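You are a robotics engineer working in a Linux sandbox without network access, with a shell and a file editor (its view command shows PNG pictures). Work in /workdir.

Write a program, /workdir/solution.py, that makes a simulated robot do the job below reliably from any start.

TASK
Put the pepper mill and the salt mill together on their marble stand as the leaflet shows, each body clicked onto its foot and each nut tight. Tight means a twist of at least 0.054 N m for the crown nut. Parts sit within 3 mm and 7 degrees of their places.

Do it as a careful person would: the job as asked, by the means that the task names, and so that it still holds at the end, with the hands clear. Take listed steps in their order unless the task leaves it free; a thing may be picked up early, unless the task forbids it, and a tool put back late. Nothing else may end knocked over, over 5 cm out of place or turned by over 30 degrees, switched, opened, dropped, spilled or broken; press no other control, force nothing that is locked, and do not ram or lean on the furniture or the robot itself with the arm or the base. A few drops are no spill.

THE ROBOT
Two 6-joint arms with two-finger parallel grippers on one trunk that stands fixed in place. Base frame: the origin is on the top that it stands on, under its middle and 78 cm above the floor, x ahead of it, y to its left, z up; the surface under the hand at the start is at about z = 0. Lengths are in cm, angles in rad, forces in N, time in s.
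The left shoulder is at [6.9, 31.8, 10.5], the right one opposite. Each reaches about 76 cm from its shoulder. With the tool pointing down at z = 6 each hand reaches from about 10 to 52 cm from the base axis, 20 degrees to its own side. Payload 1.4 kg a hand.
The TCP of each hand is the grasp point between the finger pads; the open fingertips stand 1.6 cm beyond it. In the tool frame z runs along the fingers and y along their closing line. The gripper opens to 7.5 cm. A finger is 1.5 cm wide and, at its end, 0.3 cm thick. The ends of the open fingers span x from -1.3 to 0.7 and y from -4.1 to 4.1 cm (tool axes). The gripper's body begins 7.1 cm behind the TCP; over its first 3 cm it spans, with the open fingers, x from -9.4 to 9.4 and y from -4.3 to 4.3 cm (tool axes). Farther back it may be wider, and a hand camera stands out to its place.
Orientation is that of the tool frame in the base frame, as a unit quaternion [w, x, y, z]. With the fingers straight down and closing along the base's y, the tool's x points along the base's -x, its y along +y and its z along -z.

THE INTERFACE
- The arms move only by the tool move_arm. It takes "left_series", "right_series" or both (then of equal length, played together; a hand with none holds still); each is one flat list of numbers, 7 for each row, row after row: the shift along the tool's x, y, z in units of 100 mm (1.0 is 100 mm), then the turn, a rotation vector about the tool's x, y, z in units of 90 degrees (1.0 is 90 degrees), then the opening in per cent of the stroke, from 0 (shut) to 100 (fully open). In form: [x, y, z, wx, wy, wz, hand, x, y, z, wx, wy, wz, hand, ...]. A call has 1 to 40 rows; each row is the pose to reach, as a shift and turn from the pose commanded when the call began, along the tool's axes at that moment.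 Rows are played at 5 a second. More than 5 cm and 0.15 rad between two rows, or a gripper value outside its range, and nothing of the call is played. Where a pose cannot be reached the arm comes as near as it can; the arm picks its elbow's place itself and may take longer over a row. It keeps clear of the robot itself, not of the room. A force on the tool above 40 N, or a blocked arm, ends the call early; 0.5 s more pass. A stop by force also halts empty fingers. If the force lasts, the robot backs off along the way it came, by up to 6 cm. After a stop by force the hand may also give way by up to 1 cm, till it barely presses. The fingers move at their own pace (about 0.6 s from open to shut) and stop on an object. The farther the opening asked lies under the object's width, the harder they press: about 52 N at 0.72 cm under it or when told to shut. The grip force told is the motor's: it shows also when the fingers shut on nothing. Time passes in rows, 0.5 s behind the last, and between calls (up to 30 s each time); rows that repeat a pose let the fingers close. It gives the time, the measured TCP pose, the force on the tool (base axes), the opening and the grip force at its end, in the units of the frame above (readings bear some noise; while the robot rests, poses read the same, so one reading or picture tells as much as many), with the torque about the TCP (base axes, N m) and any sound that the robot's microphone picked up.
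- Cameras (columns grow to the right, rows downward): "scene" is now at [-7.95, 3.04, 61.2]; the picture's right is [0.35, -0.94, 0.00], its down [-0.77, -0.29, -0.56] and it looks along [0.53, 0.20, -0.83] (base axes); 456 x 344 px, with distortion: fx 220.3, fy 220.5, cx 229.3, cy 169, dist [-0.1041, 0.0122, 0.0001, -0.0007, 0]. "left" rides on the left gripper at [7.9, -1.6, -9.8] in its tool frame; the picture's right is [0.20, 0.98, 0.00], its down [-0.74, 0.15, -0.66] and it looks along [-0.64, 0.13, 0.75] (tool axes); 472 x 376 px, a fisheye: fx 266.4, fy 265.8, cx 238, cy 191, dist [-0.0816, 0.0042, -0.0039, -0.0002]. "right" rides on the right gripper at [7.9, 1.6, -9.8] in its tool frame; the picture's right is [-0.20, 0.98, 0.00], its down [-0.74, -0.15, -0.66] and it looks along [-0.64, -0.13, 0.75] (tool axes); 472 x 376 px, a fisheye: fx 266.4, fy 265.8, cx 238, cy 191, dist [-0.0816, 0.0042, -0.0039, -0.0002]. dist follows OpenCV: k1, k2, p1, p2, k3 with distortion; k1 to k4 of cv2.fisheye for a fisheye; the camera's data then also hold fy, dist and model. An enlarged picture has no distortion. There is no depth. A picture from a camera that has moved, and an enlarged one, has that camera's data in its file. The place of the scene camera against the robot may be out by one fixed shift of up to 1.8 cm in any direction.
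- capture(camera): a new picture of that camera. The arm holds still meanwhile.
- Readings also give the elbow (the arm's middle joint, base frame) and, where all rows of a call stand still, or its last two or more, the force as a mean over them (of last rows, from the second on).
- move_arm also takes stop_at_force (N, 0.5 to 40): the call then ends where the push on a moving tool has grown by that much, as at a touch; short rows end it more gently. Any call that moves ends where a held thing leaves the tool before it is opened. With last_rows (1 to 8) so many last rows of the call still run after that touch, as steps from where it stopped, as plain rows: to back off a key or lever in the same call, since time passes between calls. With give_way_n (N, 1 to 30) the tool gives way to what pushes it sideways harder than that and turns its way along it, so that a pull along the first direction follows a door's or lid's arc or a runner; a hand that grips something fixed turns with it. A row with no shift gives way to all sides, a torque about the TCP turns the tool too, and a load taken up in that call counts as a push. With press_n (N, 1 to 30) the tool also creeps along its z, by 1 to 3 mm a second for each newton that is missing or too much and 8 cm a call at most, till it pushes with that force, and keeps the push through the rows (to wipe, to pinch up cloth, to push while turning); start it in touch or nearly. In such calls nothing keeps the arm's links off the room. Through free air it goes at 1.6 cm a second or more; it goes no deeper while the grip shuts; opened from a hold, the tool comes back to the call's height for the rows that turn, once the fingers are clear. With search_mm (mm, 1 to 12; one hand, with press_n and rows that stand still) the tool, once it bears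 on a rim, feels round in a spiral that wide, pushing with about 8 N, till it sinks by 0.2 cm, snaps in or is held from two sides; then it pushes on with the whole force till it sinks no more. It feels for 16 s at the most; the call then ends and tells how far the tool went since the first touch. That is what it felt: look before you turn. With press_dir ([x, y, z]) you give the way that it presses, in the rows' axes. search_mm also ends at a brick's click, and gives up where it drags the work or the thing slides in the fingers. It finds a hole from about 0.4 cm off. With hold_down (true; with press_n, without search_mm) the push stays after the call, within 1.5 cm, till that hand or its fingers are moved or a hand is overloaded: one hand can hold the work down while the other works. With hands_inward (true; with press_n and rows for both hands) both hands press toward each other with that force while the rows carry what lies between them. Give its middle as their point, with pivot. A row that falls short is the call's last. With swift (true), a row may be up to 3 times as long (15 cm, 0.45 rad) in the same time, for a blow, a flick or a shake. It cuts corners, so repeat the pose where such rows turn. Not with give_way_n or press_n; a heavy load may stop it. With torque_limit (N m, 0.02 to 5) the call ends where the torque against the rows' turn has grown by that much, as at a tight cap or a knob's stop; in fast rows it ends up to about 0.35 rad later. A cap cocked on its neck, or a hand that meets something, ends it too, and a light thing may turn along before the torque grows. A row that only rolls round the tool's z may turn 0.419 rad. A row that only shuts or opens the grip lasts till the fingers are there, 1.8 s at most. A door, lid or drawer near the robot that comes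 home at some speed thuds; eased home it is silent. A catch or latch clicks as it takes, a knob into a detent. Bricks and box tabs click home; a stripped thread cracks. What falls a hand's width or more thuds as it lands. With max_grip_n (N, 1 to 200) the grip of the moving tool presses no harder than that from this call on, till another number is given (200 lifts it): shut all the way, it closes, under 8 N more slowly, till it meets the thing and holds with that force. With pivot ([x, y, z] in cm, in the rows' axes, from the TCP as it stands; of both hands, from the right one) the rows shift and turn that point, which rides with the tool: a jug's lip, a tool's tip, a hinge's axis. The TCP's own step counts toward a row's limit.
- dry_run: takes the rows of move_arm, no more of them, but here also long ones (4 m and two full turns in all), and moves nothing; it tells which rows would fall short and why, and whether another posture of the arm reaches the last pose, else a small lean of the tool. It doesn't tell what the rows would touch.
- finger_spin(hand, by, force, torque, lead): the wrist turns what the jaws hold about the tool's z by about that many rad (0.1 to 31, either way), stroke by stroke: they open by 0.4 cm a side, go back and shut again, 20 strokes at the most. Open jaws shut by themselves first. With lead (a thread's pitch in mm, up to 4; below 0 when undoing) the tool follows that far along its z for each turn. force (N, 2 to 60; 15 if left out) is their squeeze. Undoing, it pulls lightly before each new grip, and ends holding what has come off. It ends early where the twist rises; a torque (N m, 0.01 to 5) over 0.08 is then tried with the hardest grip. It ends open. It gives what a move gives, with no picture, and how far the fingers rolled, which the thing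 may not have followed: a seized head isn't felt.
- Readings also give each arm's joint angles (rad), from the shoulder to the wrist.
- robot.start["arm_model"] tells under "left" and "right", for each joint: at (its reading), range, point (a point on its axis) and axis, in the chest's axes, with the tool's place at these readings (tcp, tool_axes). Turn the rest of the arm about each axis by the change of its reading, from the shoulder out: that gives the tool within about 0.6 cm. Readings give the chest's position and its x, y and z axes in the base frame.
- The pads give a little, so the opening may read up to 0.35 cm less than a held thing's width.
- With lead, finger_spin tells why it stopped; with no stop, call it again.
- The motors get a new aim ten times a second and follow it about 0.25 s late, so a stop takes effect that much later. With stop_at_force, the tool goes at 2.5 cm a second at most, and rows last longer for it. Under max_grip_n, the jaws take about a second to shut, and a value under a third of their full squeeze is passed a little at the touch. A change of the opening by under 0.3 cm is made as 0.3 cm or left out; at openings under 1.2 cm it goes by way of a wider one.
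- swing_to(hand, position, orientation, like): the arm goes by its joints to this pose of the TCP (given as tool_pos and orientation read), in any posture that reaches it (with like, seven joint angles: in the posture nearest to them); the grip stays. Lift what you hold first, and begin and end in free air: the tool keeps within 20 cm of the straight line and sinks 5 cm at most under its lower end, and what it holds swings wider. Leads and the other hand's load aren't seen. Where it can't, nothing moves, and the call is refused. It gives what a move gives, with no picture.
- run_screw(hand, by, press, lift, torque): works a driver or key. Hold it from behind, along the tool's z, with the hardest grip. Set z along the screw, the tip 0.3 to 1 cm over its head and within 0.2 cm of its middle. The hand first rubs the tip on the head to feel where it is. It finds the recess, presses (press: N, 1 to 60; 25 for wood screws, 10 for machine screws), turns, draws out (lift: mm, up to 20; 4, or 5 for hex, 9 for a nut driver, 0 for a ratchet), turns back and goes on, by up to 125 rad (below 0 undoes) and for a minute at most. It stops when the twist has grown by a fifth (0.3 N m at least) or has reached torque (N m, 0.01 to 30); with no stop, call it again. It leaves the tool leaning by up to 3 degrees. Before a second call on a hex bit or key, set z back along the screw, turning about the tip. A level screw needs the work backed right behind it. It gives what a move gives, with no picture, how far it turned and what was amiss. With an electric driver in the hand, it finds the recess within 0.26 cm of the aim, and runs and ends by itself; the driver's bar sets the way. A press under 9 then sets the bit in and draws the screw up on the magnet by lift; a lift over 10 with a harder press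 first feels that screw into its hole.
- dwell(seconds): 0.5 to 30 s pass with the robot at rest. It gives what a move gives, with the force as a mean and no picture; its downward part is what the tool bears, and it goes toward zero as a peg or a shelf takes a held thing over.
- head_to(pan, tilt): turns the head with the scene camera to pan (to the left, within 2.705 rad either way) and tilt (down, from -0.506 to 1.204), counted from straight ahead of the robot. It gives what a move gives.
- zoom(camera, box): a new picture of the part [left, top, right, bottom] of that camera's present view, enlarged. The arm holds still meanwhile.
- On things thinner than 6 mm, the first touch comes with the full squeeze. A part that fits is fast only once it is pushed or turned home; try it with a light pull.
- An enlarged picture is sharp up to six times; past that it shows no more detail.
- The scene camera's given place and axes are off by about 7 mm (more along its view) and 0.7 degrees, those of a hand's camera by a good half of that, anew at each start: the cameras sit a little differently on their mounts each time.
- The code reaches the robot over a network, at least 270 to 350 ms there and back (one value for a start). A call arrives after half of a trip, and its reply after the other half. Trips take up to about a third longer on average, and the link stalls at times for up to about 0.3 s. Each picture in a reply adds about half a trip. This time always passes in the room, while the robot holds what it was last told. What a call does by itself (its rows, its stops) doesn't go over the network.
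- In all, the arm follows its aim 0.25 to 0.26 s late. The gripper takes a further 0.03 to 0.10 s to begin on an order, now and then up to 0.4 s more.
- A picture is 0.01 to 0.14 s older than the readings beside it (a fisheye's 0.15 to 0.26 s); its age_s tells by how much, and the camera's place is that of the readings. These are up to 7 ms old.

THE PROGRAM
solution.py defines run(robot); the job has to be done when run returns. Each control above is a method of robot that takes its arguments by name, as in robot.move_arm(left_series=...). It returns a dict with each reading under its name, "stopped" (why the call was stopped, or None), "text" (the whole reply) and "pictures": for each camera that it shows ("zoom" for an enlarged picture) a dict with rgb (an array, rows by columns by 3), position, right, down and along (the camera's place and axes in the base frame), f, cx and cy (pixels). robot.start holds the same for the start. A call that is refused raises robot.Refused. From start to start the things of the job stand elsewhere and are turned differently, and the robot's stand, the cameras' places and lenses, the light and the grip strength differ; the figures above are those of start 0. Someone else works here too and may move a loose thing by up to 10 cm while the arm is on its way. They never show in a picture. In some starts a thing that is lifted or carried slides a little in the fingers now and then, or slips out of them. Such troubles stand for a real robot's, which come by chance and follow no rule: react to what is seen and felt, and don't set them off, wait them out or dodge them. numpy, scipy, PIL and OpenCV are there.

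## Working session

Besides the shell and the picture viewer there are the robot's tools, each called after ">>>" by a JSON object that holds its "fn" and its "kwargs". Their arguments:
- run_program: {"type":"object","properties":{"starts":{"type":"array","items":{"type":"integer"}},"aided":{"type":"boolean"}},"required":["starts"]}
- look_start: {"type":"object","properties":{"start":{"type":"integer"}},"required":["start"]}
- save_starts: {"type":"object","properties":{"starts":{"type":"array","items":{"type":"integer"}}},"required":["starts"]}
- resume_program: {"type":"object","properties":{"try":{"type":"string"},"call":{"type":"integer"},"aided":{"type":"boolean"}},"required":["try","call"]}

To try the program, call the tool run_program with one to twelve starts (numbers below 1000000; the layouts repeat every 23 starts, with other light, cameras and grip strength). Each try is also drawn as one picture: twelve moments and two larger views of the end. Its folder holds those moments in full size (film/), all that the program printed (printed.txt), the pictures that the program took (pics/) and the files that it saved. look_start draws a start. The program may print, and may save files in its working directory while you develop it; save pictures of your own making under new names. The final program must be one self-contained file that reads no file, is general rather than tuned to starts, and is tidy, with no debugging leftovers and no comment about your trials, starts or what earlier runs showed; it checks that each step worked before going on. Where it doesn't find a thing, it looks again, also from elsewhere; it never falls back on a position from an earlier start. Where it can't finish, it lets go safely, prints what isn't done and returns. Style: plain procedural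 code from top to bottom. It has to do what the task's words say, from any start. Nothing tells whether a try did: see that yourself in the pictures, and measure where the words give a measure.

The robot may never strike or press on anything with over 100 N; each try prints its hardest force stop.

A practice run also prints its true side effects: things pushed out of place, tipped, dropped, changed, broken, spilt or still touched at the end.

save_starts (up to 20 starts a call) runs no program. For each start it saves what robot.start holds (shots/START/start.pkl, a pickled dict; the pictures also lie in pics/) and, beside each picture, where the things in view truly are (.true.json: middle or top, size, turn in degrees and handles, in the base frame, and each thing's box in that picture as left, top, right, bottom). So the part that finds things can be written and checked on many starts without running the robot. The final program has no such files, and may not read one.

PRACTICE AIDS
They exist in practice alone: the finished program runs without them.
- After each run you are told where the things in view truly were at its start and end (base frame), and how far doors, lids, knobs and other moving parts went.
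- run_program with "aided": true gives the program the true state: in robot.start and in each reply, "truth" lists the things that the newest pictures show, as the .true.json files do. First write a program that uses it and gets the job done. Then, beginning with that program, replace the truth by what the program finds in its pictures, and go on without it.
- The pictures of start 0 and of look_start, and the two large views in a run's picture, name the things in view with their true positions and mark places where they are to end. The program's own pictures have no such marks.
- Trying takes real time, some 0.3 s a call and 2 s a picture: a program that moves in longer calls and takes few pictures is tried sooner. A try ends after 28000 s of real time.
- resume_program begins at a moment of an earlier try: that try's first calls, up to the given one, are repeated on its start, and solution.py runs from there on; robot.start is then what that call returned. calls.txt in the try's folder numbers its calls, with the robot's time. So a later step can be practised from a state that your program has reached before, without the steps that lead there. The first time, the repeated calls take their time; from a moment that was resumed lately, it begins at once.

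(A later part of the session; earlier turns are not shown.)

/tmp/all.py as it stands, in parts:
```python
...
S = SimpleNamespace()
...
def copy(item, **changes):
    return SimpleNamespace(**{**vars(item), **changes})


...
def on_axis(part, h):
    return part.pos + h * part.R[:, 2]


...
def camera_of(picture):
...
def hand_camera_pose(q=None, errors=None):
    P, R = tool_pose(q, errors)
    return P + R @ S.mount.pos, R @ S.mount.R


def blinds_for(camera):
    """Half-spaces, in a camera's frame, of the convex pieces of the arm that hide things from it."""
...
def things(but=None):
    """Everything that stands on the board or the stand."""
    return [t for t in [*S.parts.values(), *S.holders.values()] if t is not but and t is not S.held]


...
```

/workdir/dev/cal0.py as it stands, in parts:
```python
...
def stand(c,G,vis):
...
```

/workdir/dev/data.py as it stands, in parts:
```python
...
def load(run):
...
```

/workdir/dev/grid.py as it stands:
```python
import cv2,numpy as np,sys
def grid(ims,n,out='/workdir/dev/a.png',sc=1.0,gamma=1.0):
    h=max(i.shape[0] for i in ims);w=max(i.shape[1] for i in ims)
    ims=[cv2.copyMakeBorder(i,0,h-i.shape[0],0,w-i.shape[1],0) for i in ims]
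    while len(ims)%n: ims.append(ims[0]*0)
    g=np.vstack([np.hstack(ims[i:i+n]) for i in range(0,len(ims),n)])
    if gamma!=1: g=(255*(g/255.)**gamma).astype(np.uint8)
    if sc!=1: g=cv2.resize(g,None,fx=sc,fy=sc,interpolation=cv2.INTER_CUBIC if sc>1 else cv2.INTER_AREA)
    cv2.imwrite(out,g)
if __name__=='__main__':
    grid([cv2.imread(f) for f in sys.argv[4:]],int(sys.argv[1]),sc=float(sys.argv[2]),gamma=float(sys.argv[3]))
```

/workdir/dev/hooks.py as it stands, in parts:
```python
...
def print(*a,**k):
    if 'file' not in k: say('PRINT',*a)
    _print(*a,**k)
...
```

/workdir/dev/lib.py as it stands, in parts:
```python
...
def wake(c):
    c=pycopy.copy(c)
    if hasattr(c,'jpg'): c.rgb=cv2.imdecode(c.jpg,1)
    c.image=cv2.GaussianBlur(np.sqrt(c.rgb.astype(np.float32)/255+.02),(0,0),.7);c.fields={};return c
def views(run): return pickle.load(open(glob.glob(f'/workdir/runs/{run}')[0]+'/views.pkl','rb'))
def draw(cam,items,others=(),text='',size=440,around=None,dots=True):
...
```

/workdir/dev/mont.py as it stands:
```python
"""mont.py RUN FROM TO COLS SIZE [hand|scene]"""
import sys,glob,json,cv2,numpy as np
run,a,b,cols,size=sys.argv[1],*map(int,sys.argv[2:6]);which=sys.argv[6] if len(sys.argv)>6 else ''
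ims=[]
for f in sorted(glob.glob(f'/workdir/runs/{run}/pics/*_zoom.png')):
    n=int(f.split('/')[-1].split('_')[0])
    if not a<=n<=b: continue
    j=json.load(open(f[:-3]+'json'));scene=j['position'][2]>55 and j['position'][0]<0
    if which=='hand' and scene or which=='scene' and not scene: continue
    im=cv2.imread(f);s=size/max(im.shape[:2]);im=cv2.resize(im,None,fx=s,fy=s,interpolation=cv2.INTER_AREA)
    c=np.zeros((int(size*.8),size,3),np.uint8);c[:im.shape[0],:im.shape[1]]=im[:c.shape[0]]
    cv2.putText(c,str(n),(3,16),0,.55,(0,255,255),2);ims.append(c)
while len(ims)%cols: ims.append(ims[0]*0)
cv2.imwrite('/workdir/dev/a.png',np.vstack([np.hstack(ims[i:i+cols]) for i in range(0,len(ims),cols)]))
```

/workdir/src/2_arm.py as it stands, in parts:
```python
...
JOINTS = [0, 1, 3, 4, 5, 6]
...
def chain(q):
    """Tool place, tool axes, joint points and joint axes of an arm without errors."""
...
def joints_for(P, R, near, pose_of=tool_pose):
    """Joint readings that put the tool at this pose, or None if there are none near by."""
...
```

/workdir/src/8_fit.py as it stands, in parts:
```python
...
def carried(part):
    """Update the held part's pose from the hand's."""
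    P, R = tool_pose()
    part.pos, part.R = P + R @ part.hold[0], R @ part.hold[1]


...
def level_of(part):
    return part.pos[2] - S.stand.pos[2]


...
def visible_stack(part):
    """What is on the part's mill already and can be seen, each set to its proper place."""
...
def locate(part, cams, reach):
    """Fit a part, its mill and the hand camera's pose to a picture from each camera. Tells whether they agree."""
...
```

>>> {"fn": "run_program", "kwargs": {"starts": [81,76,104,99], "aided": true}}

```text
start 81: the program ran to its end; ended at 524 s after 260 calls; force stops 0; side effects: none; picture: runs/032_start81/film.png
truly, at the start (base frame, cm): pepper mill foot middle [30.0, 51.2, 4.6], turned -90.0 degrees; silver cone shaft middle [39.5, 43.8, 10.6], turned -83.0 degrees; silver burr ring middle [21.0, 59.7, 4.9], turned -90.0 degrees; mill spring middle [23.5, 53.7, 5.0], turned -90.0 degrees; pepper mill head middle [38.5, 59.4, 5.3], turned -90.0 degrees; salt mill foot middle [21.5, 15.7, 4.6], turned -90.0 degrees; white cone shaft middle [30.7, 15.0, 10.6], turned -90.0 degrees; white burr ring middle [21.5, 24.7, 4.9], turned -90.0 degrees; mill spring middle [23.5, 48.2, 5.0], turned -90.0 degrees; salt mill head middle [30.0, 59.4, 5.3], turned -90.0 degrees; pepper mill body middle [38.5, 51.2, 7.7], turned -90.0 degrees; crown nut middle [18.3, 53.7, 4.4], turned -90.0 degrees; salt mill body middle [38.5, 15.0, 7.7], turned -90.0 degrees; crown nut middle [18.3, 48.2, 4.4], turned -90.0 degrees; butter wrapper middle [33.0, -21.1, 3.1], its own corners [[31.8, -19.0, 3.0], [30.9, -22.3, 3.1], [34.1, -23.2, 3.1], [35.0, -19.9, 3.0]], 100% lying open; small glass bowl middle [42.1, -21.6, 2.1], turned -90.0 degrees
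truly, at the end (base frame, cm): pepper mill foot middle [34.5, 35.0, 6.6], turned -107.0 degrees; silver cone shaft middle [34.5, 35.0, 11.8], turned -90.0 degrees; silver burr ring middle [34.5, 35.0, 7.3], turned 128.0 degrees; mill spring middle [34.5, 35.1, 8.9], turned -179.0 degrees; pepper mill head middle [38.5, 59.4, 5.3], turned -90.0 degrees; salt mill foot middle [34.5, 25.4, 6.6], turned -110.0 degrees; white cone shaft middle [34.5, 25.4, 11.8], turned -89.0 degrees; white burr ring middle [34.5, 25.4, 7.3], turned -40.0 degrees; mill spring middle [34.6, 25.3, 8.9], turned 164.0 degrees; salt mill head middle [30.0, 59.4, 5.3], turned -90.0 degrees; pepper mill body middle [38.5, 51.2, 7.7], turned -90.0 degrees; crown nut middle [18.3, 53.7, 4.4], turned -90.0 degrees; salt mill body middle [38.5, 15.0, 7.7], turned -90.0 degrees; crown nut middle [18.3, 48.2, 4.4], turned -90.0 degrees; marble mill stand middle [34.5, 30.2, 4.8], turned -90.0 degrees; butter wrapper middle [33.0, -21.1, 3.1], its own corners [[31.8, -19.0, 3.0], [30.9, -22.3, 3.1], [34.1, -23.2, 3.1], [35.0, -19.9, 3.0]], 100% lying open

start 76: the program ran to its end; ended at 723 s after 340 calls; force stops 0; side effects: none; picture: runs/032_start76/film.png
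truly, at the start (base frame, cm): pepper mill foot middle [30.0, 46.2, 4.6], turned -90.0 degrees; silver cone shaft middle [39.5, 38.7, 10.6], turned -94.0 degrees; silver burr ring middle [21.0, 54.7, 4.9], turned -90.0 degrees; mill spring middle [23.5, 48.7, 5.0], turned -90.0 degrees; pepper mill head middle [38.5, 54.4, 5.3], turned -90.0 degrees; salt mill foot middle [21.5, 10.7, 4.6], turned -90.0 degrees; white cone shaft middle [30.7, 10.0, 10.6], turned -90.0 degrees; white burr ring middle [21.5, 19.7, 4.9], turned -90.0 degrees; mill spring middle [23.5, 43.2, 5.0], turned -90.0 degrees; salt mill head middle [30.0, 54.4, 5.3], turned -90.0 degrees; pepper mill body middle [38.5, 46.2, 7.7], turned -90.0 degrees; crown nut middle [18.3, 48.7, 4.4], turned -90.0 degrees; salt mill body middle [38.5, 10.0, 7.7], turned -90.0 degrees; crown nut middle [18.3, 43.2, 4.4], turned -90.0 degrees; pepper mill head middle [50.8, -29.0, 16.0], turned to -0.0 degrees (shut 0.0, open 360.0); small glass bowl middle [42.1, -26.6, 2.1], turned -90.0 degrees
truly, at the end (base frame, cm): pepper mill foot middle [34.5, 30.0, 6.6], turned -105.0 degrees; silver cone shaft middle [34.5, 30.0, 11.8], turned -90.0 degrees; silver burr ring middle [34.5, 30.0, 7.3], turned 118.0 degrees; mill spring middle [34.4, 30.1, 8.9], turned 178.0 degrees; salt mill foot middle [34.5, 20.4, 6.6], turned -125.0 degrees; white cone shaft middle [34.5, 20.4, 11.8], turned -90.0 degrees; white burr ring middle [34.4, 20.4, 7.3], turned -147.0 degrees; mill spring middle [34.4, 20.5, 8.9], turned 159.0 degrees; salt mill head middle [30.0, 54.4, 5.3], turned -90.0 degrees; pepper mill body middle [38.5, 46.2, 7.7], turned -90.0 degrees; crown nut middle [18.3, 48.7, 4.4], turned -90.0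 degrees; salt mill body middle [38.5, 10.0, 7.7], turned -90.0 degrees; crown nut middle [18.3, 43.2, 4.4], turned -90.0 degrees; marble mill stand middle [34.5, 25.2, 4.8], turned -90.0 degrees; pepper mill head middle [50.8, -29.0, 16.0], turned to -0.0 degrees (shut 0.0, open 360.0); small glass bowl middle [42.1, -26.6, 2.1], turned -90.0 degrees
truly, parts that move: pepper mill head turns from 0 (shut) to 360 (open) degrees: -0 at the start, -0 to -0 on the way, -0 at the end; pepper mill head turns from 0 (shut) to 360 (open) degrees: -0 at the start, -0 to -0 on the way, -0 at the end
the pepper ring has slipped out of the fingers; trying again
the salt ring is not where it was; trying again
the salt ring has slipped out of the fingers; trying again

start 104: the program ran to its end; ended at 656 s after 314 calls; force stops 0; side effects: none; picture: runs/032_start104/film.png
truly, at the start (base frame, cm): pepper mill foot middle [30.0, 51.2, 4.6], turned -90.0 degrees; silver cone shaft middle [39.5, 43.8, 10.6], turned -80.0 degrees; silver burr ring middle [21.0, 59.7, 4.9], turned -90.0 degrees; mill spring middle [23.5, 53.7, 5.0], turned -90.0 degrees; pepper mill head middle [38.5, 59.4, 5.3], turned -90.0 degrees; salt mill foot middle [21.5, 15.7, 4.6], turned -90.0 degrees; white cone shaft middle [30.7, 15.0, 10.6], turned -90.0 degrees; white burr ring middle [21.5, 24.7, 4.9], turned -90.0 degrees; mill spring middle [23.5, 48.2, 5.0], turned -90.0 degrees; salt mill head middle [30.0, 59.4, 5.3], turned -90.0 degrees; pepper mill body middle [38.5, 51.2, 7.7], turned -90.0 degrees; crown nut middle [18.3, 53.7, 4.4], turned -90.0 degrees; salt mill body middle [38.5, 15.0, 7.7], turned -90.0 degrees; crown nut middle [18.3, 48.2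, 4.4], turned -90.0 degrees; butter wrapper middle [33.0, -21.1, 3.1], its own corners [[31.8, -19.0, 3.0], [30.9, -22.3, 3.1], [34.1, -23.2, 3.1], [35.0, -19.9, 3.0]], 100% lying open; small glass bowl middle [42.1, -21.6, 2.1], turned -90.0 degrees
truly, at the end (base frame, cm): pepper mill foot middle [34.5, 35.0, 6.6], turned -103.0 degrees; silver cone shaft middle [34.5, 35.0, 11.8], turned -88.0 degrees; silver burr ring middle [34.5, 35.0, 7.3], turned 127.0 degrees; mill spring middle [34.6, 35.0, 8.9], turned -174.0 degrees; pepper mill head middle [38.5, 59.4, 5.3], turned -90.0 degrees; salt mill foot middle [34.5, 25.4, 6.6], turned -128.0 degrees; white cone shaft middle [34.5, 25.4, 11.8], turned -90.0 degrees; white burr ring middle [34.5, 25.4, 7.3], turned -42.0 degrees; mill spring middle [34.5, 25.4, 8.9], turned 179.0 degrees; salt mill head middle [30.0, 59.4, 5.3], turned -90.0 degrees; pepper mill body middle [38.5, 51.2, 7.7], turned -90.0 degrees; crown nut middle [18.3, 53.7, 4.4], turned -90.0 degrees; salt mill body middle [38.5, 15.0, 7.7], turned -90.0 degrees; crown nut middle [18.3, 48.2, 4.4], turned -90.0 degrees; butter wrapper middle [33.0, -21.1, 3.1], its own corners [[31.8, -19.0, 3.0], [30.9, -22.3, 3.1], [34.1, -23.2, 3.1], [35.0, -19.9, 3.0]], 100% lying open; small glass bowl middle [42.1, -21.6, 2.1], turned -90.0 degrees
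the salt foot is not where it was; trying again
there is no room to grip the salt foot; trying again

start 99: the program ran to its end; ended at 551 s after 262 calls; force stops 0; side effects: none; picture: runs/032_start99/film.png
truly, at the start (base frame, cm): pepper mill foot middle [30.0, 46.2, 4.6], turned -90.0 degrees; silver cone shaft middle [39.5, 38.8, 10.6], turned -89.0 degrees; silver burr ring middle [21.0, 54.7, 4.9], turned -90.0 degrees; mill spring middle [23.5, 48.7, 5.0], turned -90.0 degrees; pepper mill head middle [38.5, 54.4, 5.3], turned -90.0 degrees; salt mill foot middle [21.5, 10.7, 4.6], turned -90.0 degrees; white cone shaft middle [30.7, 10.0, 10.6], turned -90.0 degrees; white burr ring middle [21.5, 19.7, 4.9], turned -90.0 degrees; mill spring middle [23.5, 43.2, 5.0], turned -90.0 degrees; salt mill head middle [30.0, 54.4, 5.3], turned -90.0 degrees; pepper mill body middle [38.5, 46.2, 7.7], turned -90.0 degrees; crown nut middle [18.3, 48.7, 4.4], turned -90.0 degrees; salt mill body middle [38.5, 10.0, 7.7], turned -90.0 degrees; crown nut middle [18.3, 43.2, 4.4], turned -90.0 degrees; pepper mill head middle [50.8, -29.0, 16.0], turned to -0.0 degrees (shut 0.0, open 360.0); small glass bowl middle [42.1, -26.6, 2.1], turned -90.0 degrees
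truly, at the end (base frame, cm): pepper mill foot middle [34.4, 30.0, 6.6], turned -109.0 degrees; silver cone shaft middle [34.5, 30.0, 11.8], turned -90.0 degrees; silver burr ring middle [34.5, 30.0, 7.3], turned 121.0 degrees; mill spring middle [34.4, 30.0, 8.9], turned 179.0 degrees; pepper mill head middle [38.5, 54.4, 5.3], turned -90.0 degrees; salt mill foot middle [34.4, 20.4, 6.6], turned -125.0 degrees; white cone shaft middle [34.5, 20.4, 11.8], turned -90.0 degrees; white burr ring middle [34.5, 20.4, 7.3], turned -39.0 degrees; mill spring middle [34.4, 20.5, 8.9], turned 158.0 degrees; salt mill head middle [30.0, 54.4, 5.3], turned -90.0 degrees; pepper mill body middle [38.5, 46.2, 7.7], turned -90.0 degrees; crown nut middle [18.3, 48.7, 4.4], turned -90.0 degrees; salt mill body middle [38.5, 10.0, 7.7], turned -90.0 degrees; crown nut middle [18.3, 43.2, 4.4], turned -90.0 degrees; marble mill stand middle [34.5, 25.2, 4.8], turned -90.0 degrees; pepper mill head middle [50.8, -29.0, 16.0], turned to -0.0 degrees (shut 0.0, open 360.0)
truly, parts that move: pepper mill head turns from 0 (shut) to 360 (open) degrees: -0 at the start, -0 to -0 on the way, -0 at the end
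```

```bash
cd /workdir; for s in 81 76 104 99; do echo "=== $s"; sed -n '/install pepper spring/,$p' runs/032_start$s/trace.txt | cut -c1-230; done
```

```text
=== 81
[203 400s] #### install pepper spring
[205 410s] sight spring d [ 0.04 -0.16  0.17] z 0.17 s 0.9 off [ 0.15 -0.19 -2.3 ] | E[-0.06 -0.01  0.17] y-90 t0 L-2.0
[207 413s] sight spring d [ 0.17 -0.04  0.04] z 0.21 s 0.81 off [0.33 0.05 0.15] | E[ 0.11 -0.06  0.21] y-90 t0 L-2.0
[208 417s] trim [0.32 0.03] -> [-0.01 -0.06] 1
[210 422s] == picked the pepper spring True 1.07 heading 70
[210 422s] fit heading -18
[213 430s] watch spring d [ 0.2   0.21 -0.  ] L 14.84 off [0.09 0.27] lean [ 0.1 -0.1] tip [0.06 0.04] s 0.89 0.26 [1.0, 0.9] | E[0.   0.06 0.04] y-177 t1 L14.8
[216 440s] trim [-0.27 -0.16] -> [ 0.05 -0.04] 2
[218 440s] watch spring d [-0.03 -0.13  0.  ] L 13.95 off [-0.27 -0.16] lean [0.8 0.8] tip [0.13 0.13] s 0.7 0.21 [1.0, 0.9] | E[0.04 0.06 0.05] y-177 t2 L13.9
[219 446s] trim [0.14 0.18] -> [0.01 0.09] 1
[221 446s] watch spring d [-0.1   0.05  0.05] L 14.01 off [-0.25 -0.02] lean [0.4 0.4] tip [0.14 0.13] s 0.6 0.19 [1.0, 0.8] | E[-0.04 -0.01  0.01] y-177 t2 L13.9
[222 452s] dip 1.61 1.72
[226 452s] watch spring d [-0.15 -0.28 -0.17] L 12.09 off [0.09 0.  ] lean [3.5 1.4] tip [0.17 0.07] s 0.58 0.18 [1.0, 0.9] | E[-0.22 -0.17 -0.11] y-177 t5 L12.1
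[229 460s] watch spring d [ 0.09 -0.09  0.28] L 3.7 off [ 0.04 -0.  ] lean [ 0.3 -0.1] tip  s 0.66 0.22 [0.9, 0.9] | E[-0.16 -0.11  0.2 ] y-178 t1 L3.5
[233 467s] watch spring d [ 0.01  0.06 -0.02] L 1.88 off [0.01 0.06] lean [ 0.1 -0.1] tip  s 0.86 0.37 [0.9, 0.9] | E[ 0.01 -0.04 -0.02] y-179 t0 L1.9
[233 467s] #### install salt spring
[235 475s] sight spring d [ 0.15 -0.02  0.17] z 0.17 s 0.93 off [ 0.13  0.01 -2.5 ] | E[0.08 0.12 0.17] y-90 t0 L-2.0
[237 478s] sight spring d [ 0.02 -0.19 -0.  ] z 0.17 s 0.79 off [ 0.03 -0.02  0.09] | E[ 0.1  -0.07  0.17] y-90 t0 L-2.0
[239 483s] == picked the salt spring True 1.09 heading 62
[239 483s] fit heading -28
[242 490s] watch spring d [0.1  0.11 0.15] L 15.01 off [0.03 0.09] lean [ 0.1 -0. ] tip [0.01 0.02] s 0.89 0.32 [1.0, 0.9] | E[-0.07  0.09  0.11] y171 t2 L14.9
[245 501s] trim [-0.25  0.  ] -> [-0.04  0.1 ] 2
[247 501s] watch spring d [ 0.   -0.07 -0.04] L 13.93 off [-0.22 -0.15] lean [0.5 0.4] tip [0.12 0.08] s 0.74 0.23 [1.0, 0.9] | E[-0.01  0.07  0.03] y171 t2 L13.9
[248 507s] trim [0.07 0.24] -> [-0.03  0.05] 1
[250 507s] watch spring d [-0.05  0.02  0.01] L 13.96 off [-0.19  0.05] lean [ 0.2 -0.3] tip [0.16 0.1 ] s 0.61 0.24 [1.0, 0.9] | E[-0.08  0.05  0.06] y172 t2 L13.9
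[251 512s] dip 1.56 1.72
[253 512s] watch spring d [-0.18 -0.1   0.2 ] L 12.44 off [ 0.15 -0.1 ] lean [ 3.7 -0.7] tip [ 0.27 -0.  ] s 0.57 0.19 [1.0, 0.9] | E[-0.26 -0.02  0.33] y172 t6 L12.1
[256 517s] watch spring d [ 0.01 -0.24  0.14] L 3.63 off [-0.08 -0.16] lean [-0.1 -0.1] tip  s 0.69 0.16 [0.9, 0.8] | E[-0.19 -0.06  0.43] y171 t1 L3.2
[260 523s] watch spring d [ 0.05 -0.08  0.01] L 1.91 off [ 0.05 -0.08] lean [-0.2 -0.2] tip  s 0.85 0.3 [0.9, 0.9] | E[-0.06  0.02  0.01] y164 t0 L1.9
[260 523s] DONE
[260 523s] real 1141 cpu 96
=== 76
[287 608s] #### install pepper spring
[289 618s] sight spring d [ 0.11 -0.45  0.12] z 0.12 s 0.9 off [ 0.42 -0.34 -2.03] | E[-0.07 -0.34  0.12] y-90 t0 L-2.0
[291 621s] sight spring d [0.08 0.12 0.05] z 0.16 s 0.81 off [0.12 0.31 0.29] | E[ 0.   -0.22  0.16] y-90 t0 L-2.0
[293 629s] trim [0.07 0.27] -> [-0.02 -0.03] 2
[295 633s] == picked the pepper spring True 1.08 heading 72
[295 633s] fit heading -21
[298 641s] watch spring d [0.31 0.16 0.01] L 14.86 off [0.2  0.27] lean [ 0.  -0.6] tip [0.02 0.04] s 0.8 0.25 [0.9, 0.9] | E[-0.01  0.06 -0.04] y179 t1 L14.8
[301 652s] trim [-0.1  -0.04] -> [-0.05 -0.07] 2
[303 652s] watch spring d [-0.   -0.14 -0.07] L 13.88 off [-0.2  -0.06] lean [0.4 0. ] tip [0.04 0.05] s 0.91 0.26 [1.0, 0.9] | E[ 0.11  0.04 -0.02] y179 t1 L13.9
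[304 656s] dip 1.48 1.71
[306 656s] watch spring d [-0.09 -0.08  0.16] L 12.29 off [ 0.25 -0.06] lean [4.2 0.5] tip [ 0.12 -0.04] s 0.91 0.26 [1.0, 0.9] | E[-0.05 -0.04  0.08] y179 t3 L12.2
[309 660s] watch spring d [-0.06 -0.03 -0.08] L 3.46 off [-0.07  0.11] lean [ 0.2 -0.4] tip  s 0.88 0.31 [0.9, 0.8] | E[0.03 0.   0.06] y179 t1 L3.4
[313 665s] watch spring d [-0.08  0.07 -0.01] L 1.89 off [-0.08  0.07] lean [-0.1  0. ] tip  s 0.87 0.39 [0.9, 0.9] | E[ 0.01 -0.03 -0.01] y178 t0 L1.9
[313 665s] #### install salt spring
[315 673s] sight spring d [0.23 0.05 0.12] z 0.12 s 0.91 off [ 0.61  0.28 -2.3 ] | E[-0.01 -0.03  0.12] y-90 t0 L-2.0
[317 676s] sight spring d [ 0.01 -0.12  0.02] z 0.15 s 0.81 off [ 0.08 -0.03  0.19] | E[ 0.   -0.15  0.15] y-90 t0 L-2.0
[318 678s] dip -0.19 -0.37
[320 682s] == picked the salt spring True 1.05 heading 73
[320 682s] fit heading -40
[323 691s] watch spring d [ 0.4  -0.07  0.04] L 14.8 off [0.11 0.06] lean [ 0.4 -0.4] tip [-0.02  0.04] s 0.88 0.3 [0.9, 0.9] | E[ 0.02  0.05 -0.  ] y158 t0 L14.8
[325 698s] trim [-0.02  0.08] -> [-0.08 -0.04] 1
[327 698s] watch spring d [-0.25 -0.03 -0.08] L 13.85 off [-0.42  0.1 ] lean [0.5 0.2] tip [0.   0.04] s 0.88 0.28 [0.9, 0.9] | E[-0.01  0.   -0.05] y159 t1 L13.8
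[328 703s] trim [ 0.21 -0.01] -> [-0.04  0.02] 1
[330 703s] watch spring d [-0.02 -0.04 -0.02] L 13.93 off [-0.22  0.04] lean [-0.2  0.5] tip [0.03 0.06] s 0.75 0.25 [0.9, 0.9] | E[-0.03  0.05  0.03] y159 t1 L13.9
[331 708s] dip 1.53 1.63
[333 708s] watch spring d [-0.02 -0.    0.03] L 12.31 off [ 0.26 -0.07] lean [ 3.5 -0.5] tip [0.28 0.03] s 0.67 0.23 [0.9, 0.9] | E[0.05 0.02 0.01] y159 t3 L12.3
[336 715s] watch spring d [-0.19 -0.03  0.08] L 3.54 off [-0.25  0.02] lean [-0.4  0. ] tip  s 0.73 0.23 [0.9, 0.9] | E[-0.16 -0.08  0.14] y158 t0 L3.4
[340 722s] watch spring d [-0.18  0.08  0.03] L 1.93 off [-0.18  0.08] lean [ 0.1 -0.1] tip  s 0.85 0.35 [0.9, 0.9] | E[-0.08 -0.03  0.03] y159 t0 L1.9
[340 722s] DONE
[340 722s] real 1478 cpu 138
=== 104
[259 543s] #### install pepper spring
[261 553s] sight spring d [ 0.06 -0.08  0.15] z 0.15 s 0.9 off [ 0.23 -0.05 -2.12] | E[0.01 0.04 0.15] y-90 t0 L-2.0
[263 556s] sight spring d [ 0.02 -0.11  0.08] z 0.23 s 0.82 off [0.12 0.09 0.26] | E[ 0.03 -0.07  0.23] y-90 t0 L-2.0
[264 558s] dip -0.26 -0.37
[266 562s] == picked the pepper spring True 1.09 heading 70
[266 562s] fit heading -18
[269 570s] watch spring d [0.18 0.19 0.01] L 14.8 off [0.14 0.15] lean [-0.3  0.2] tip [0.08 0.08] s 0.87 0.3 [1.0, 0.9] | E[ 0.03  0.06 -0.  ] y-177 t1 L14.8
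[271 576s] trim [-0.17 -0.1 ] -> [-0.06 -0.07] 1
[273 576s] watch spring d [-0.05 -0.06 -0.05] L 13.94 off [-0.18 -0.01] lean [0.3 0.2] tip [0.09 0.11] s 0.89 0.27 [1.0, 0.9] | E[0.02 0.1  0.04] y-177 t1 L13.9
[274 580s] dip 1.54 1.46
[276 580s] watch spring d [ 0.18 -0.3  -0.28] L 12.17 off [ 0.4  -0.07] lean [3.7 1.1] tip [-0.02 -0.  ] s 0.79 0.25 [1.0, 0.9] | E[ 0.19 -0.14 -0.23] y-177 t4 L12.4
[279 586s] watch spring d [-0.08  0.01  0.25] L 3.74 off [-0.1   0.03] lean [-0.   0.1] tip  s 0.9 0.28 [0.9, 0.9] | E[-0.    0.03  0.04] y-177 t1 L3.7
[283 591s] watch spring d [ 0.03 -0.02 -0.01] L 1.89 off [ 0.03 -0.02] lean [ 0. -0.] tip  s 0.89 0.34 [0.9, 0.9] | E[-0.07 -0.02 -0.01] y-174 t0 L1.9
[283 591s] #### install salt spring
[285 598s] sight spring d [0.1  0.08 0.14] z 0.14 s 0.94 off [ 0.03  0.12 -2.42] | E[-0.    0.1   0.14] y-90 t0 L-2.0
[287 600s] sight spring d [-0.04 -0.06  0.02] z 0.16 s 0.79 off [0.1  0.08 0.22] | E[-0.05  0.05  0.16] y-90 t0 L-2.0
[288 602s] dip -0.22 -0.28
[290 607s] == picked the salt spring True 1.09 heading 62
[290 607s] fit heading -28
[293 614s] watch spring d [0.03 0.11 0.03] L 15.05 off [0.13 0.13] lean [-0.  -0.1] tip [0.04 0.02] s 0.95 0.32 [1.0, 0.9] | E[0.04 0.03 0.05] y179 t1 L14.9
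[296 624s] trim [-0.18  0.02] -> [ 0.04 -0.06] 2
[298 624s] watch spring d [ 0.02 -0.1  -0.05] L 13.79 off [-0.22 -0.01] lean [0.9 0.1] tip [0.12 0.07] s 0.7 0.25 [1.0, 0.9] | E[ 0.    0.09 -0.01] y180 t0 L13.8
[299 630s] trim [0.12 0.09] -> [-0.05 -0.05] 1
[301 630s] watch spring d [-0.09 -0.08  0.13] L 13.96 off [-0.16  0.04] lean [ 0.3 -0.2] tip [-0.04 -0.01] s 0.76 0.26 [1.0, 0.9] | E[-0.05  0.04  0.16] y180 t0 L13.8
[302 636s] trim [-0.17 -0.04] -> [-0.05 -0.01] 1
[304 636s] watch spring d [ 0.06  0.02 -0.06] L 13.87 off [-0.2   0.03] lean [ 0.3 -0.1] tip [0.07 0.04] s 0.75 0.25 [1.0, 0.9] | E[0.01 0.03 0.07] y179 t0 L13.8
[305 642s] dip 1.47 1.63
[307 642s] watch spring d [-0.11 -0.08 -0.15] L 12.08 off [ 0.2  -0.02] lean [ 3.3 -0.6] tip [ 0.16 -0.02] s 0.75 0.25 [1.0, 0.9] | E[-0.12  0.06 -0.02] y179 t4 L12.1
[310 648s] watch spring d [ 0.03 -0.05  0.05] L 3.69 off [ 0.   -0.01] lean [ 0.1 -0.2] tip  s 0.78 0.23 [0.9, 0.9] | E[ 0.   -0.01 -0.01] y179 t1 L3.7
[314 655s] watch spring d [-0.02  0.01  0.01] L 1.91 off [-0.02  0.01] lean [-0.1 -0.2] tip  s 0.84 0.3 [0.9, 0.9] | E[-0.02  0.    0.01] y179 t0 L1.9
[314 655s] DONE
[314 655s] real 1409 cpu 130
=== 99
[207 426s] #### install pepper spring
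[209 438s] sight spring d [ 0.11 -0.15  0.03] z 0.03 s 0.86 off [ 0.47  0.03 -2.2 ] | E[-0.15 -0.12  0.03] y-90 t0 L-2.0
[211 440s] sight spring d [0.15 0.1  0.01] z 0.04 s 0.83 off [0.22 0.32 0.27] | E[ 0.   -0.02  0.04] y-90 t0 L-2.0
[213 442s] sight spring d [-0.02  0.15  0.06] z 0.1 s 0.81 off [0.13 0.19 0.3 ] | E[-0.02  0.13  0.1 ] y-90 t0 L-2.0
[214 446s] trim [0.08 0.15] -> [-0.14 -0.01] 1
[216 451s] == picked the pepper spring True 1.08 heading 71
[216 451s] fit heading -21
[219 459s] watch spring d [-0.05  0.32  0.18] L 15.08 off [-0.25  0.25] lean [-0.4 -0.2] tip [0.01 0.1 ] s 0.76 0.25 [1.0, 0.9] | E[-0.06  0.14  0.08] y179 t0 L15.0
[221 467s] trim [-0.14  0.08] -> [ 0.01 -0.08] 1
[223 467s] watch spring d [-0.11 -0.12  0.04] L 13.91 off [-0.34  0.05] lean [ 0.2 -0. ] tip [-0.15  0.03] s 0.76 0.27 [1.0, 0.9] | E[-0.14  0.05  0.11] y180 t0 L13.8
[224 473s] dip 1.51 1.67
[226 473s] watch spring d [-0.03 -0.    0.06] L 12.29 off [0.15 0.06] lean [3.3 0.4] tip [0.07 0.07] s 0.85 0.25 [0.9, 0.9] | E[-0.17  0.07  0.19] y180 t4 L12.1
[229 479s] watch spring d [ 0.06 -0.05 -0.19] L 3.36 off [-0.09 -0.04] lean [ 0.3 -0.1] tip  s 0.83 0.29 [0.9, 0.7] | E[-0.08 -0.04  0.06] y179 t1 L3.3
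[233 486s] watch spring d [-0.15 -0.03  0.01] L 1.91 off [-0.15 -0.03] lean [-1.1  0.4] tip  s 0.77 0.41 [0.9, 0.9] | E[-0.07 -0.02  0.01] y179 t0 L1.9
[233 486s] #### install salt spring
[235 496s] sight spring d [ 0.05 -0.05  0.01] z 0.01 s 0.86 off [ 0.34  0.1  -2.57] | E[-0.17 -0.03  0.01] y-90 t0 L-2.0
[237 499s] sight spring d [0.13 0.04 0.04] z 0.04 s 0.77 off [0.33 0.21 0.23] | E[-0.04  0.01  0.04] y-90 t0 L-2.0
[239 501s] sight spring d [0.08 0.15 0.05] z 0.09 s 0.74 off [0.16 0.18 0.13] | E[0.04 0.17 0.09] y-90 t0 L-2.0
[240 505s] trim [0.13 0.17] -> [0.01 0.13] 1
[242 510s] == picked the salt spring True 1.08 heading 74
[242 510s] fit heading -40
[245 519s] watch spring d [0.09 0.23 0.17] L 14.87 off [-0.24  0.38] lean [ 0.4 -0.4] tip [-0.03  0.07] s 0.83 0.29 [1.0, 0.9] | E[-0.04  0.07  0.07] y157 t0 L14.8
[247 528s] trim [0.03 0.06] -> [-0.05 -0.06] 1
[249 528s] watch spring d [-0.16  0.02 -0.11] L 13.81 off [-0.36  0.21] lean [0.4 0.2] tip [0.1  0.12] s 0.69 0.26 [1.0, 0.9] | E[0.04 0.11 0.01] y158 t1 L13.8
[250 533s] trim [ 0.27 -0.04] -> [0.03 0.02] 1
[252 533s] watch spring d [-0.05 -0.01  0.04] L 13.95 off [-0.21  0.15] lean [-0.5  0.2] tip [0.02 0.1 ] s 0.64 0.24 [1.0, 0.9] | E[-0.03  0.06  0.05] y158 t1 L13.9
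[253 538s] dip 1.55 1.58
[255 538s] watch spring d [-0.08 -0.07  0.09] L 12.44 off [ 0.18 -0.03] lean [ 2.3 -0.9] tip [0.13 0.05] s 0.65 0.19 [0.9, 0.9] | E[-0.16  0.05  0.14] y158 t4 L12.2
[258 544s] watch spring d [-0.03 -0.1  -0.13] L 3.36 off [-0.11  0.06] lean [-0.7 -0.2] tip  s 0.91 0.24 [0.9, 0.8] | E[-0.13 -0.05  0.06] y158 t1 L3.3
[262 550s] watch spring d [-0.12  0.06  0.04] L 1.94 off [-0.12  0.06] lean [-0.3  0.4] tip  s 0.8 0.33 [0.9, 0.9] | E[-0.02 -0.03  0.03] y158 t0 L1.9
[262 550s] DONE
[262 550s] real 1094 cpu 94
```

```bash
cd /workdir/dev; export OMP_NUM_THREADS=1; cat > rep.py <<'E'
from lib import *
import json
def pic(run,n,kind='zoom'):
    f=f'/workdir/runs/{run}/pics/{n:03d}_{kind}'
    j=json.load(open(f+'.json'));j['rgb']=cv2.imread(f+'.png')[:,:,::-1].copy();return j
def q_from(j,run,ref):
    L=pickle.load(open(f'/workdir/runs/{ref}/log.pkl','rb'));st=L[0][2]
    c0=camera_of(pic(run,0,'left'));q0=np.array(st['left_joint angles'])[JOINTS]
    P0=np.array(st['left_tool_pos']);w,x,y,z=st['left_orientation'];R0=Rotation.from_quat([x,y,z,w]).as_matrix()
    R0=chain(q0)[1]
    mp,mR=R0.T@(c0.pos-P0),R0.T@c0.R
    c=camera_of(j);R=c.R@mR.T;P=c.pos-R@mp
    return joints_for(P,R,S.q.copy(),chain)
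def cams_for(run,ref,nh,ns):
    S.q=q_from(pic(run,nh),run,ref);out=[]
    for n,camera in((nh,'left'),(ns,'scene')):
        lens=S.lens[camera]
        if camera=='left': lens.pos,lens.R=hand_camera_pose()
        cam=camera_of(pic(run,n));cam.pos,cam.R,cam.blinds=lens.pos.copy(),lens.R.copy(),blinds_for(camera);out.append(cam)
    return out
if __name__=='__main__':
    V=views('032_start81');v=[v for v in V if v.n==213 and v.fn=='watch'][-1];ims=[]
    vars(S).update(pickle.loads(v.post));part=S.parts[v.key];print(S.q,S.drift,part.hold)
    for c in v.cams: ims.append(draw(wake(c),[part]+visible_stack(part),things(part),'032',400,(on_axis(part,1),3.5)))
    for nh,ns,reach in((265,266,.8),(267,268,2.)):
        vars(S).update(pickle.loads(v.pre));part=S.parts[v.key];S.held=part
        cams=cams_for('031_start81','032_start81',nh,ns);carried(part);p0=part.pos.copy();print(S.q)
        for c in cams: ims.append(draw(c,[part]+visible_stack(part),things(part),f'{nh} before',400,(on_axis(part,1),3.5)))
        ok=locate(part,cams,reach);print(ok,part.pos-p0,part.support,part.score,S.stand.support,level_of(part),part.hold)
        for c in cams: ims.append(draw(c,[part]+visible_stack(part),things(part),f'{nh} after',400,(on_axis(part,1),3.5)))
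    montage(ims,4)
E
python3 rep.py
```

```text
[-0.38 -0.23  1.64  1.2   1.13 -0.5 ] [-0.03  0.28 -0.14] (array([0.98, 0.02, 2.8 ]), array([[-0.28, -0.76, -0.58],
       [-0.94,  0.35, -0.01],
       [ 0.22,  0.54, -0.81]]))
[-0.46 -0.35  1.84  1.    0.99 -0.5 ]
True [-1.26  0.66  0.24] 0.7755910382073193 0.2304727592264821 0.9709429755443479 14.105726278772293 (array([ 1.92, -0.03,  1.41]), array([[-0.15, -0.44, -0.88],
       [-0.94,  0.35, -0.02],
       [ 0.32,  0.82, -0.47]]))
[-0.46 -0.35  1.84  1.    0.99 -0.5 ]
True [-0.49  0.36  0.23] 0.6792376497343405 0.18099721918173153 0.9670787867528184 14.072185925025918 (array([1.27, 0.01, 2.15]), array([[-0.27, -0.76, -0.59],
       [-0.94,  0.35, -0.02],
       [ 0.22,  0.55, -0.81]]))
```

View /workdir/dev/a.png

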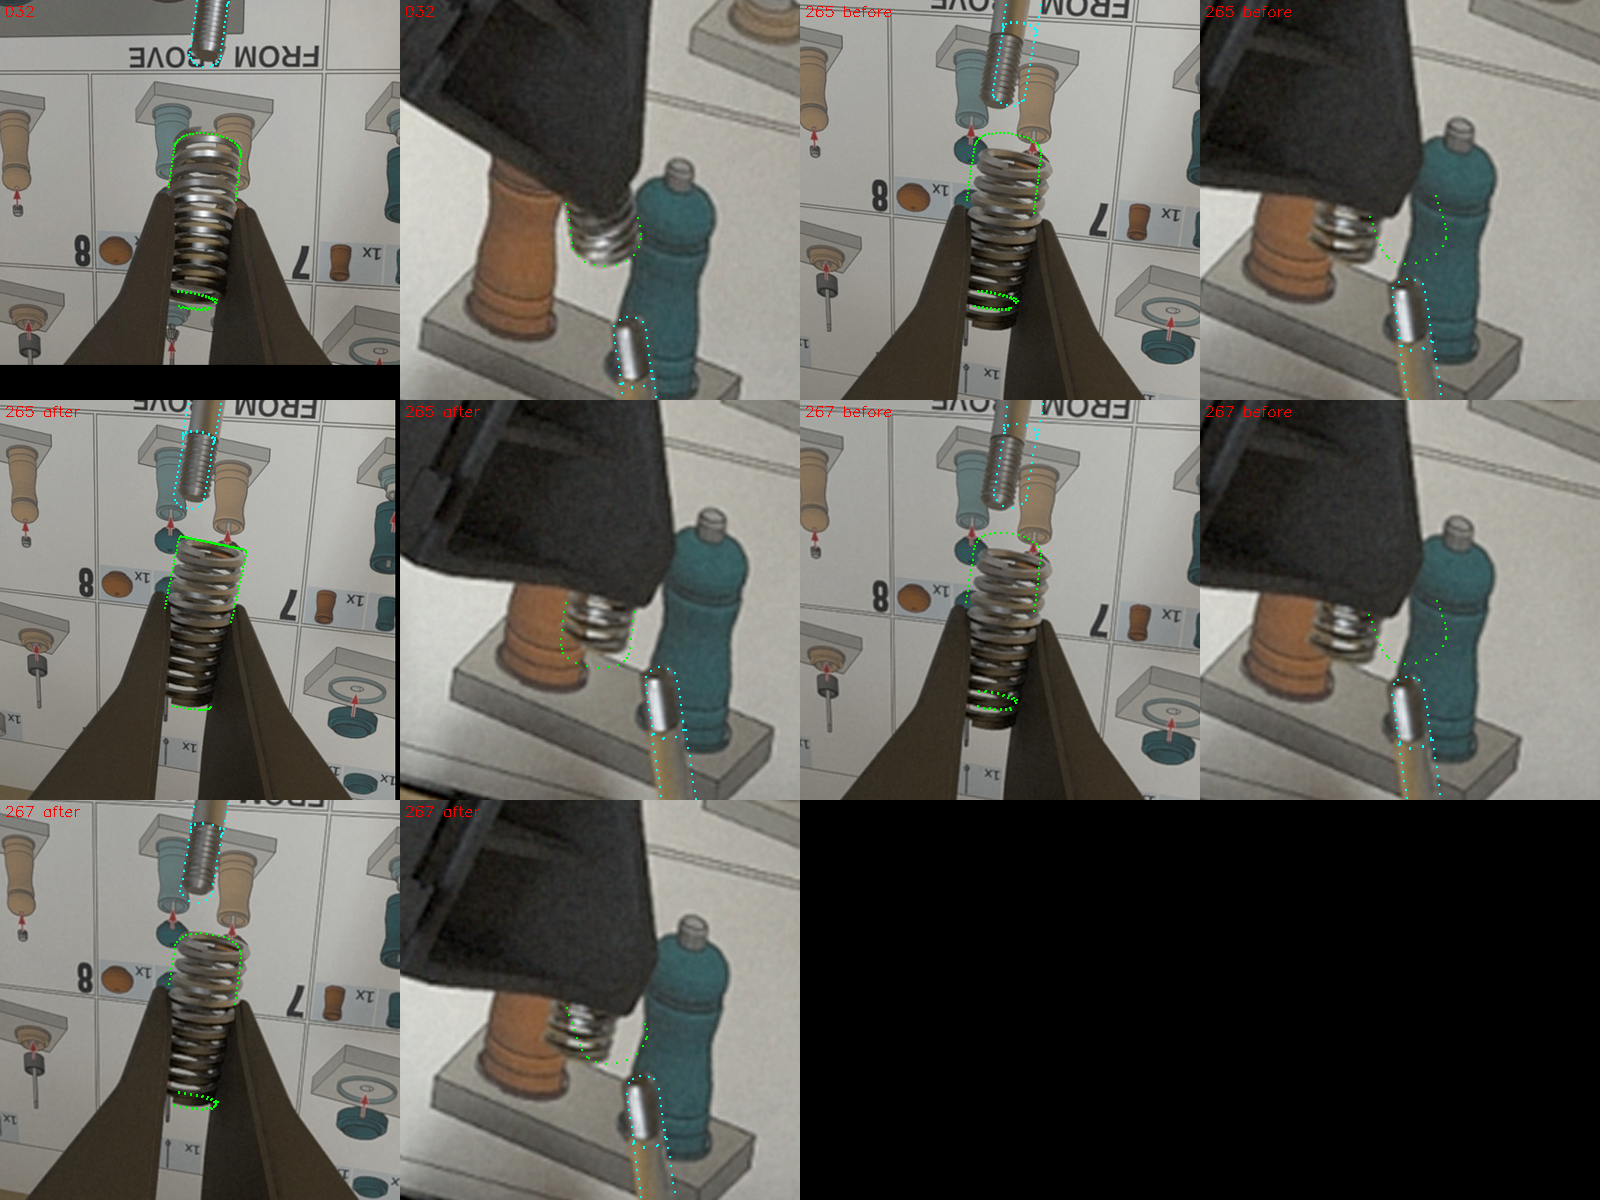

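```bash
cd /workdir; python3 dev/mont.py 031_start81 225 263 6 270
```

```text
(no output)
```

View /workdir/dev/a.png

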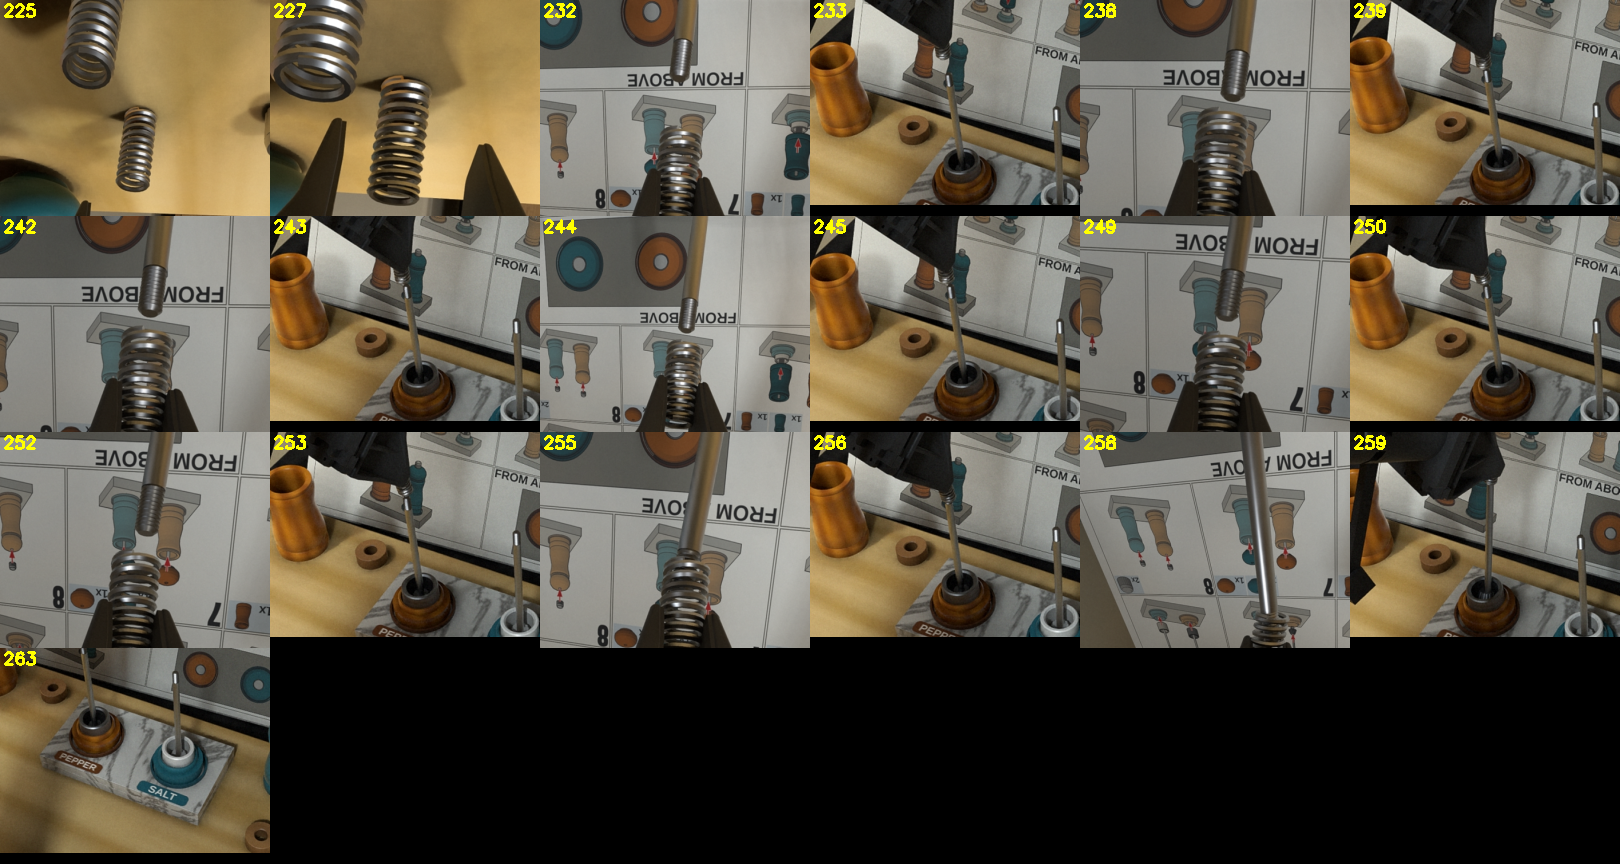

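```bash
cd /workdir; ls dev/*.py | xargs -n1 basename | tr '\n' ' '; echo; ls -d runs/*/views.pkl | sed 's/runs.//;s/.views.pkl//' | tr '\n' ' '; nproc
```

```text
b1.py b2.py b3.py b4.py base.py bundle.py cal0.py cal_data.py cal_r.py cal_t.py calv.py cs.py cs2.py d1.py d2.py data.py dith.py dl.py dr0.py dr1.py dr_data.py ed.py el.py err0.py ev.py ev_fall.py ev_loose.py ev_ly.py ev_survey.py ev_watch.py fing.py grid.py grips.py hooks.py kfit.py kin.py lg.py lib.py lint.py mock.py mock2.py mont.py nh.py nr.py nutend.py pop.py pop2.py pop3.py pop4.py prof.py reach.py rep.py replay.py see.py sur_r.py t_a.py t_all.py t_b.py t_c.py t_cal.py t_d.py t_drop.py t_e.py t_fall.py t_fric.py t_mix.py t_nut.py t_spr.py t_sur.py t_tospr.py t_x.py tm.py tx.py tx2.py tx3.py v0.py v1.py 
014_start0 015_start0 016_start0 017_start0 018_start0 019_start0 020_start0 020_start13 020_start2 020_start3 021_start0 021_start13 021_start2 021_start8 022_start0 022_start10 022_start11 022_start12 022_start13 022_start15 022_start2 022_start21 022_start3 022_start4 022_start6 022_start8 023_start16 023_start19 023_start20 023_start23 023_start25 023_start26 023_start27 023_start28 023_start30 023_start31 023_start32 023_start34 024_start39 024_start42 024_start44 024_start46 024_start48 024_start49 024_start50 024_start51 024_start52 024_start54 025_start55 025_start57 025_start58 025_start59 025_start61 025_start62 025_start65 025_start67 025_start71 026_start55 026_start57 026_start58 026_start59 026_start61 026_start62 026_start65 026_start67 026_start71 026_start72 026_start73 027_start54 027_start55 027_start57 027_start58 027_start59 027_start61 027_start62 027_start65 027_start67 027_start71 027_start72 027_start73 028_start54 028_start55 028_start57 028_start58 028_start59 028_start61 028_start62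 028_start65 029_start54 029_start55 029_start57 029_start58 029_start59 029_start61 030_start55 030_start57 030_start59 030_start61 030_start62 030_start65 032_start104 032_start76 032_start81 032_start99 2
```

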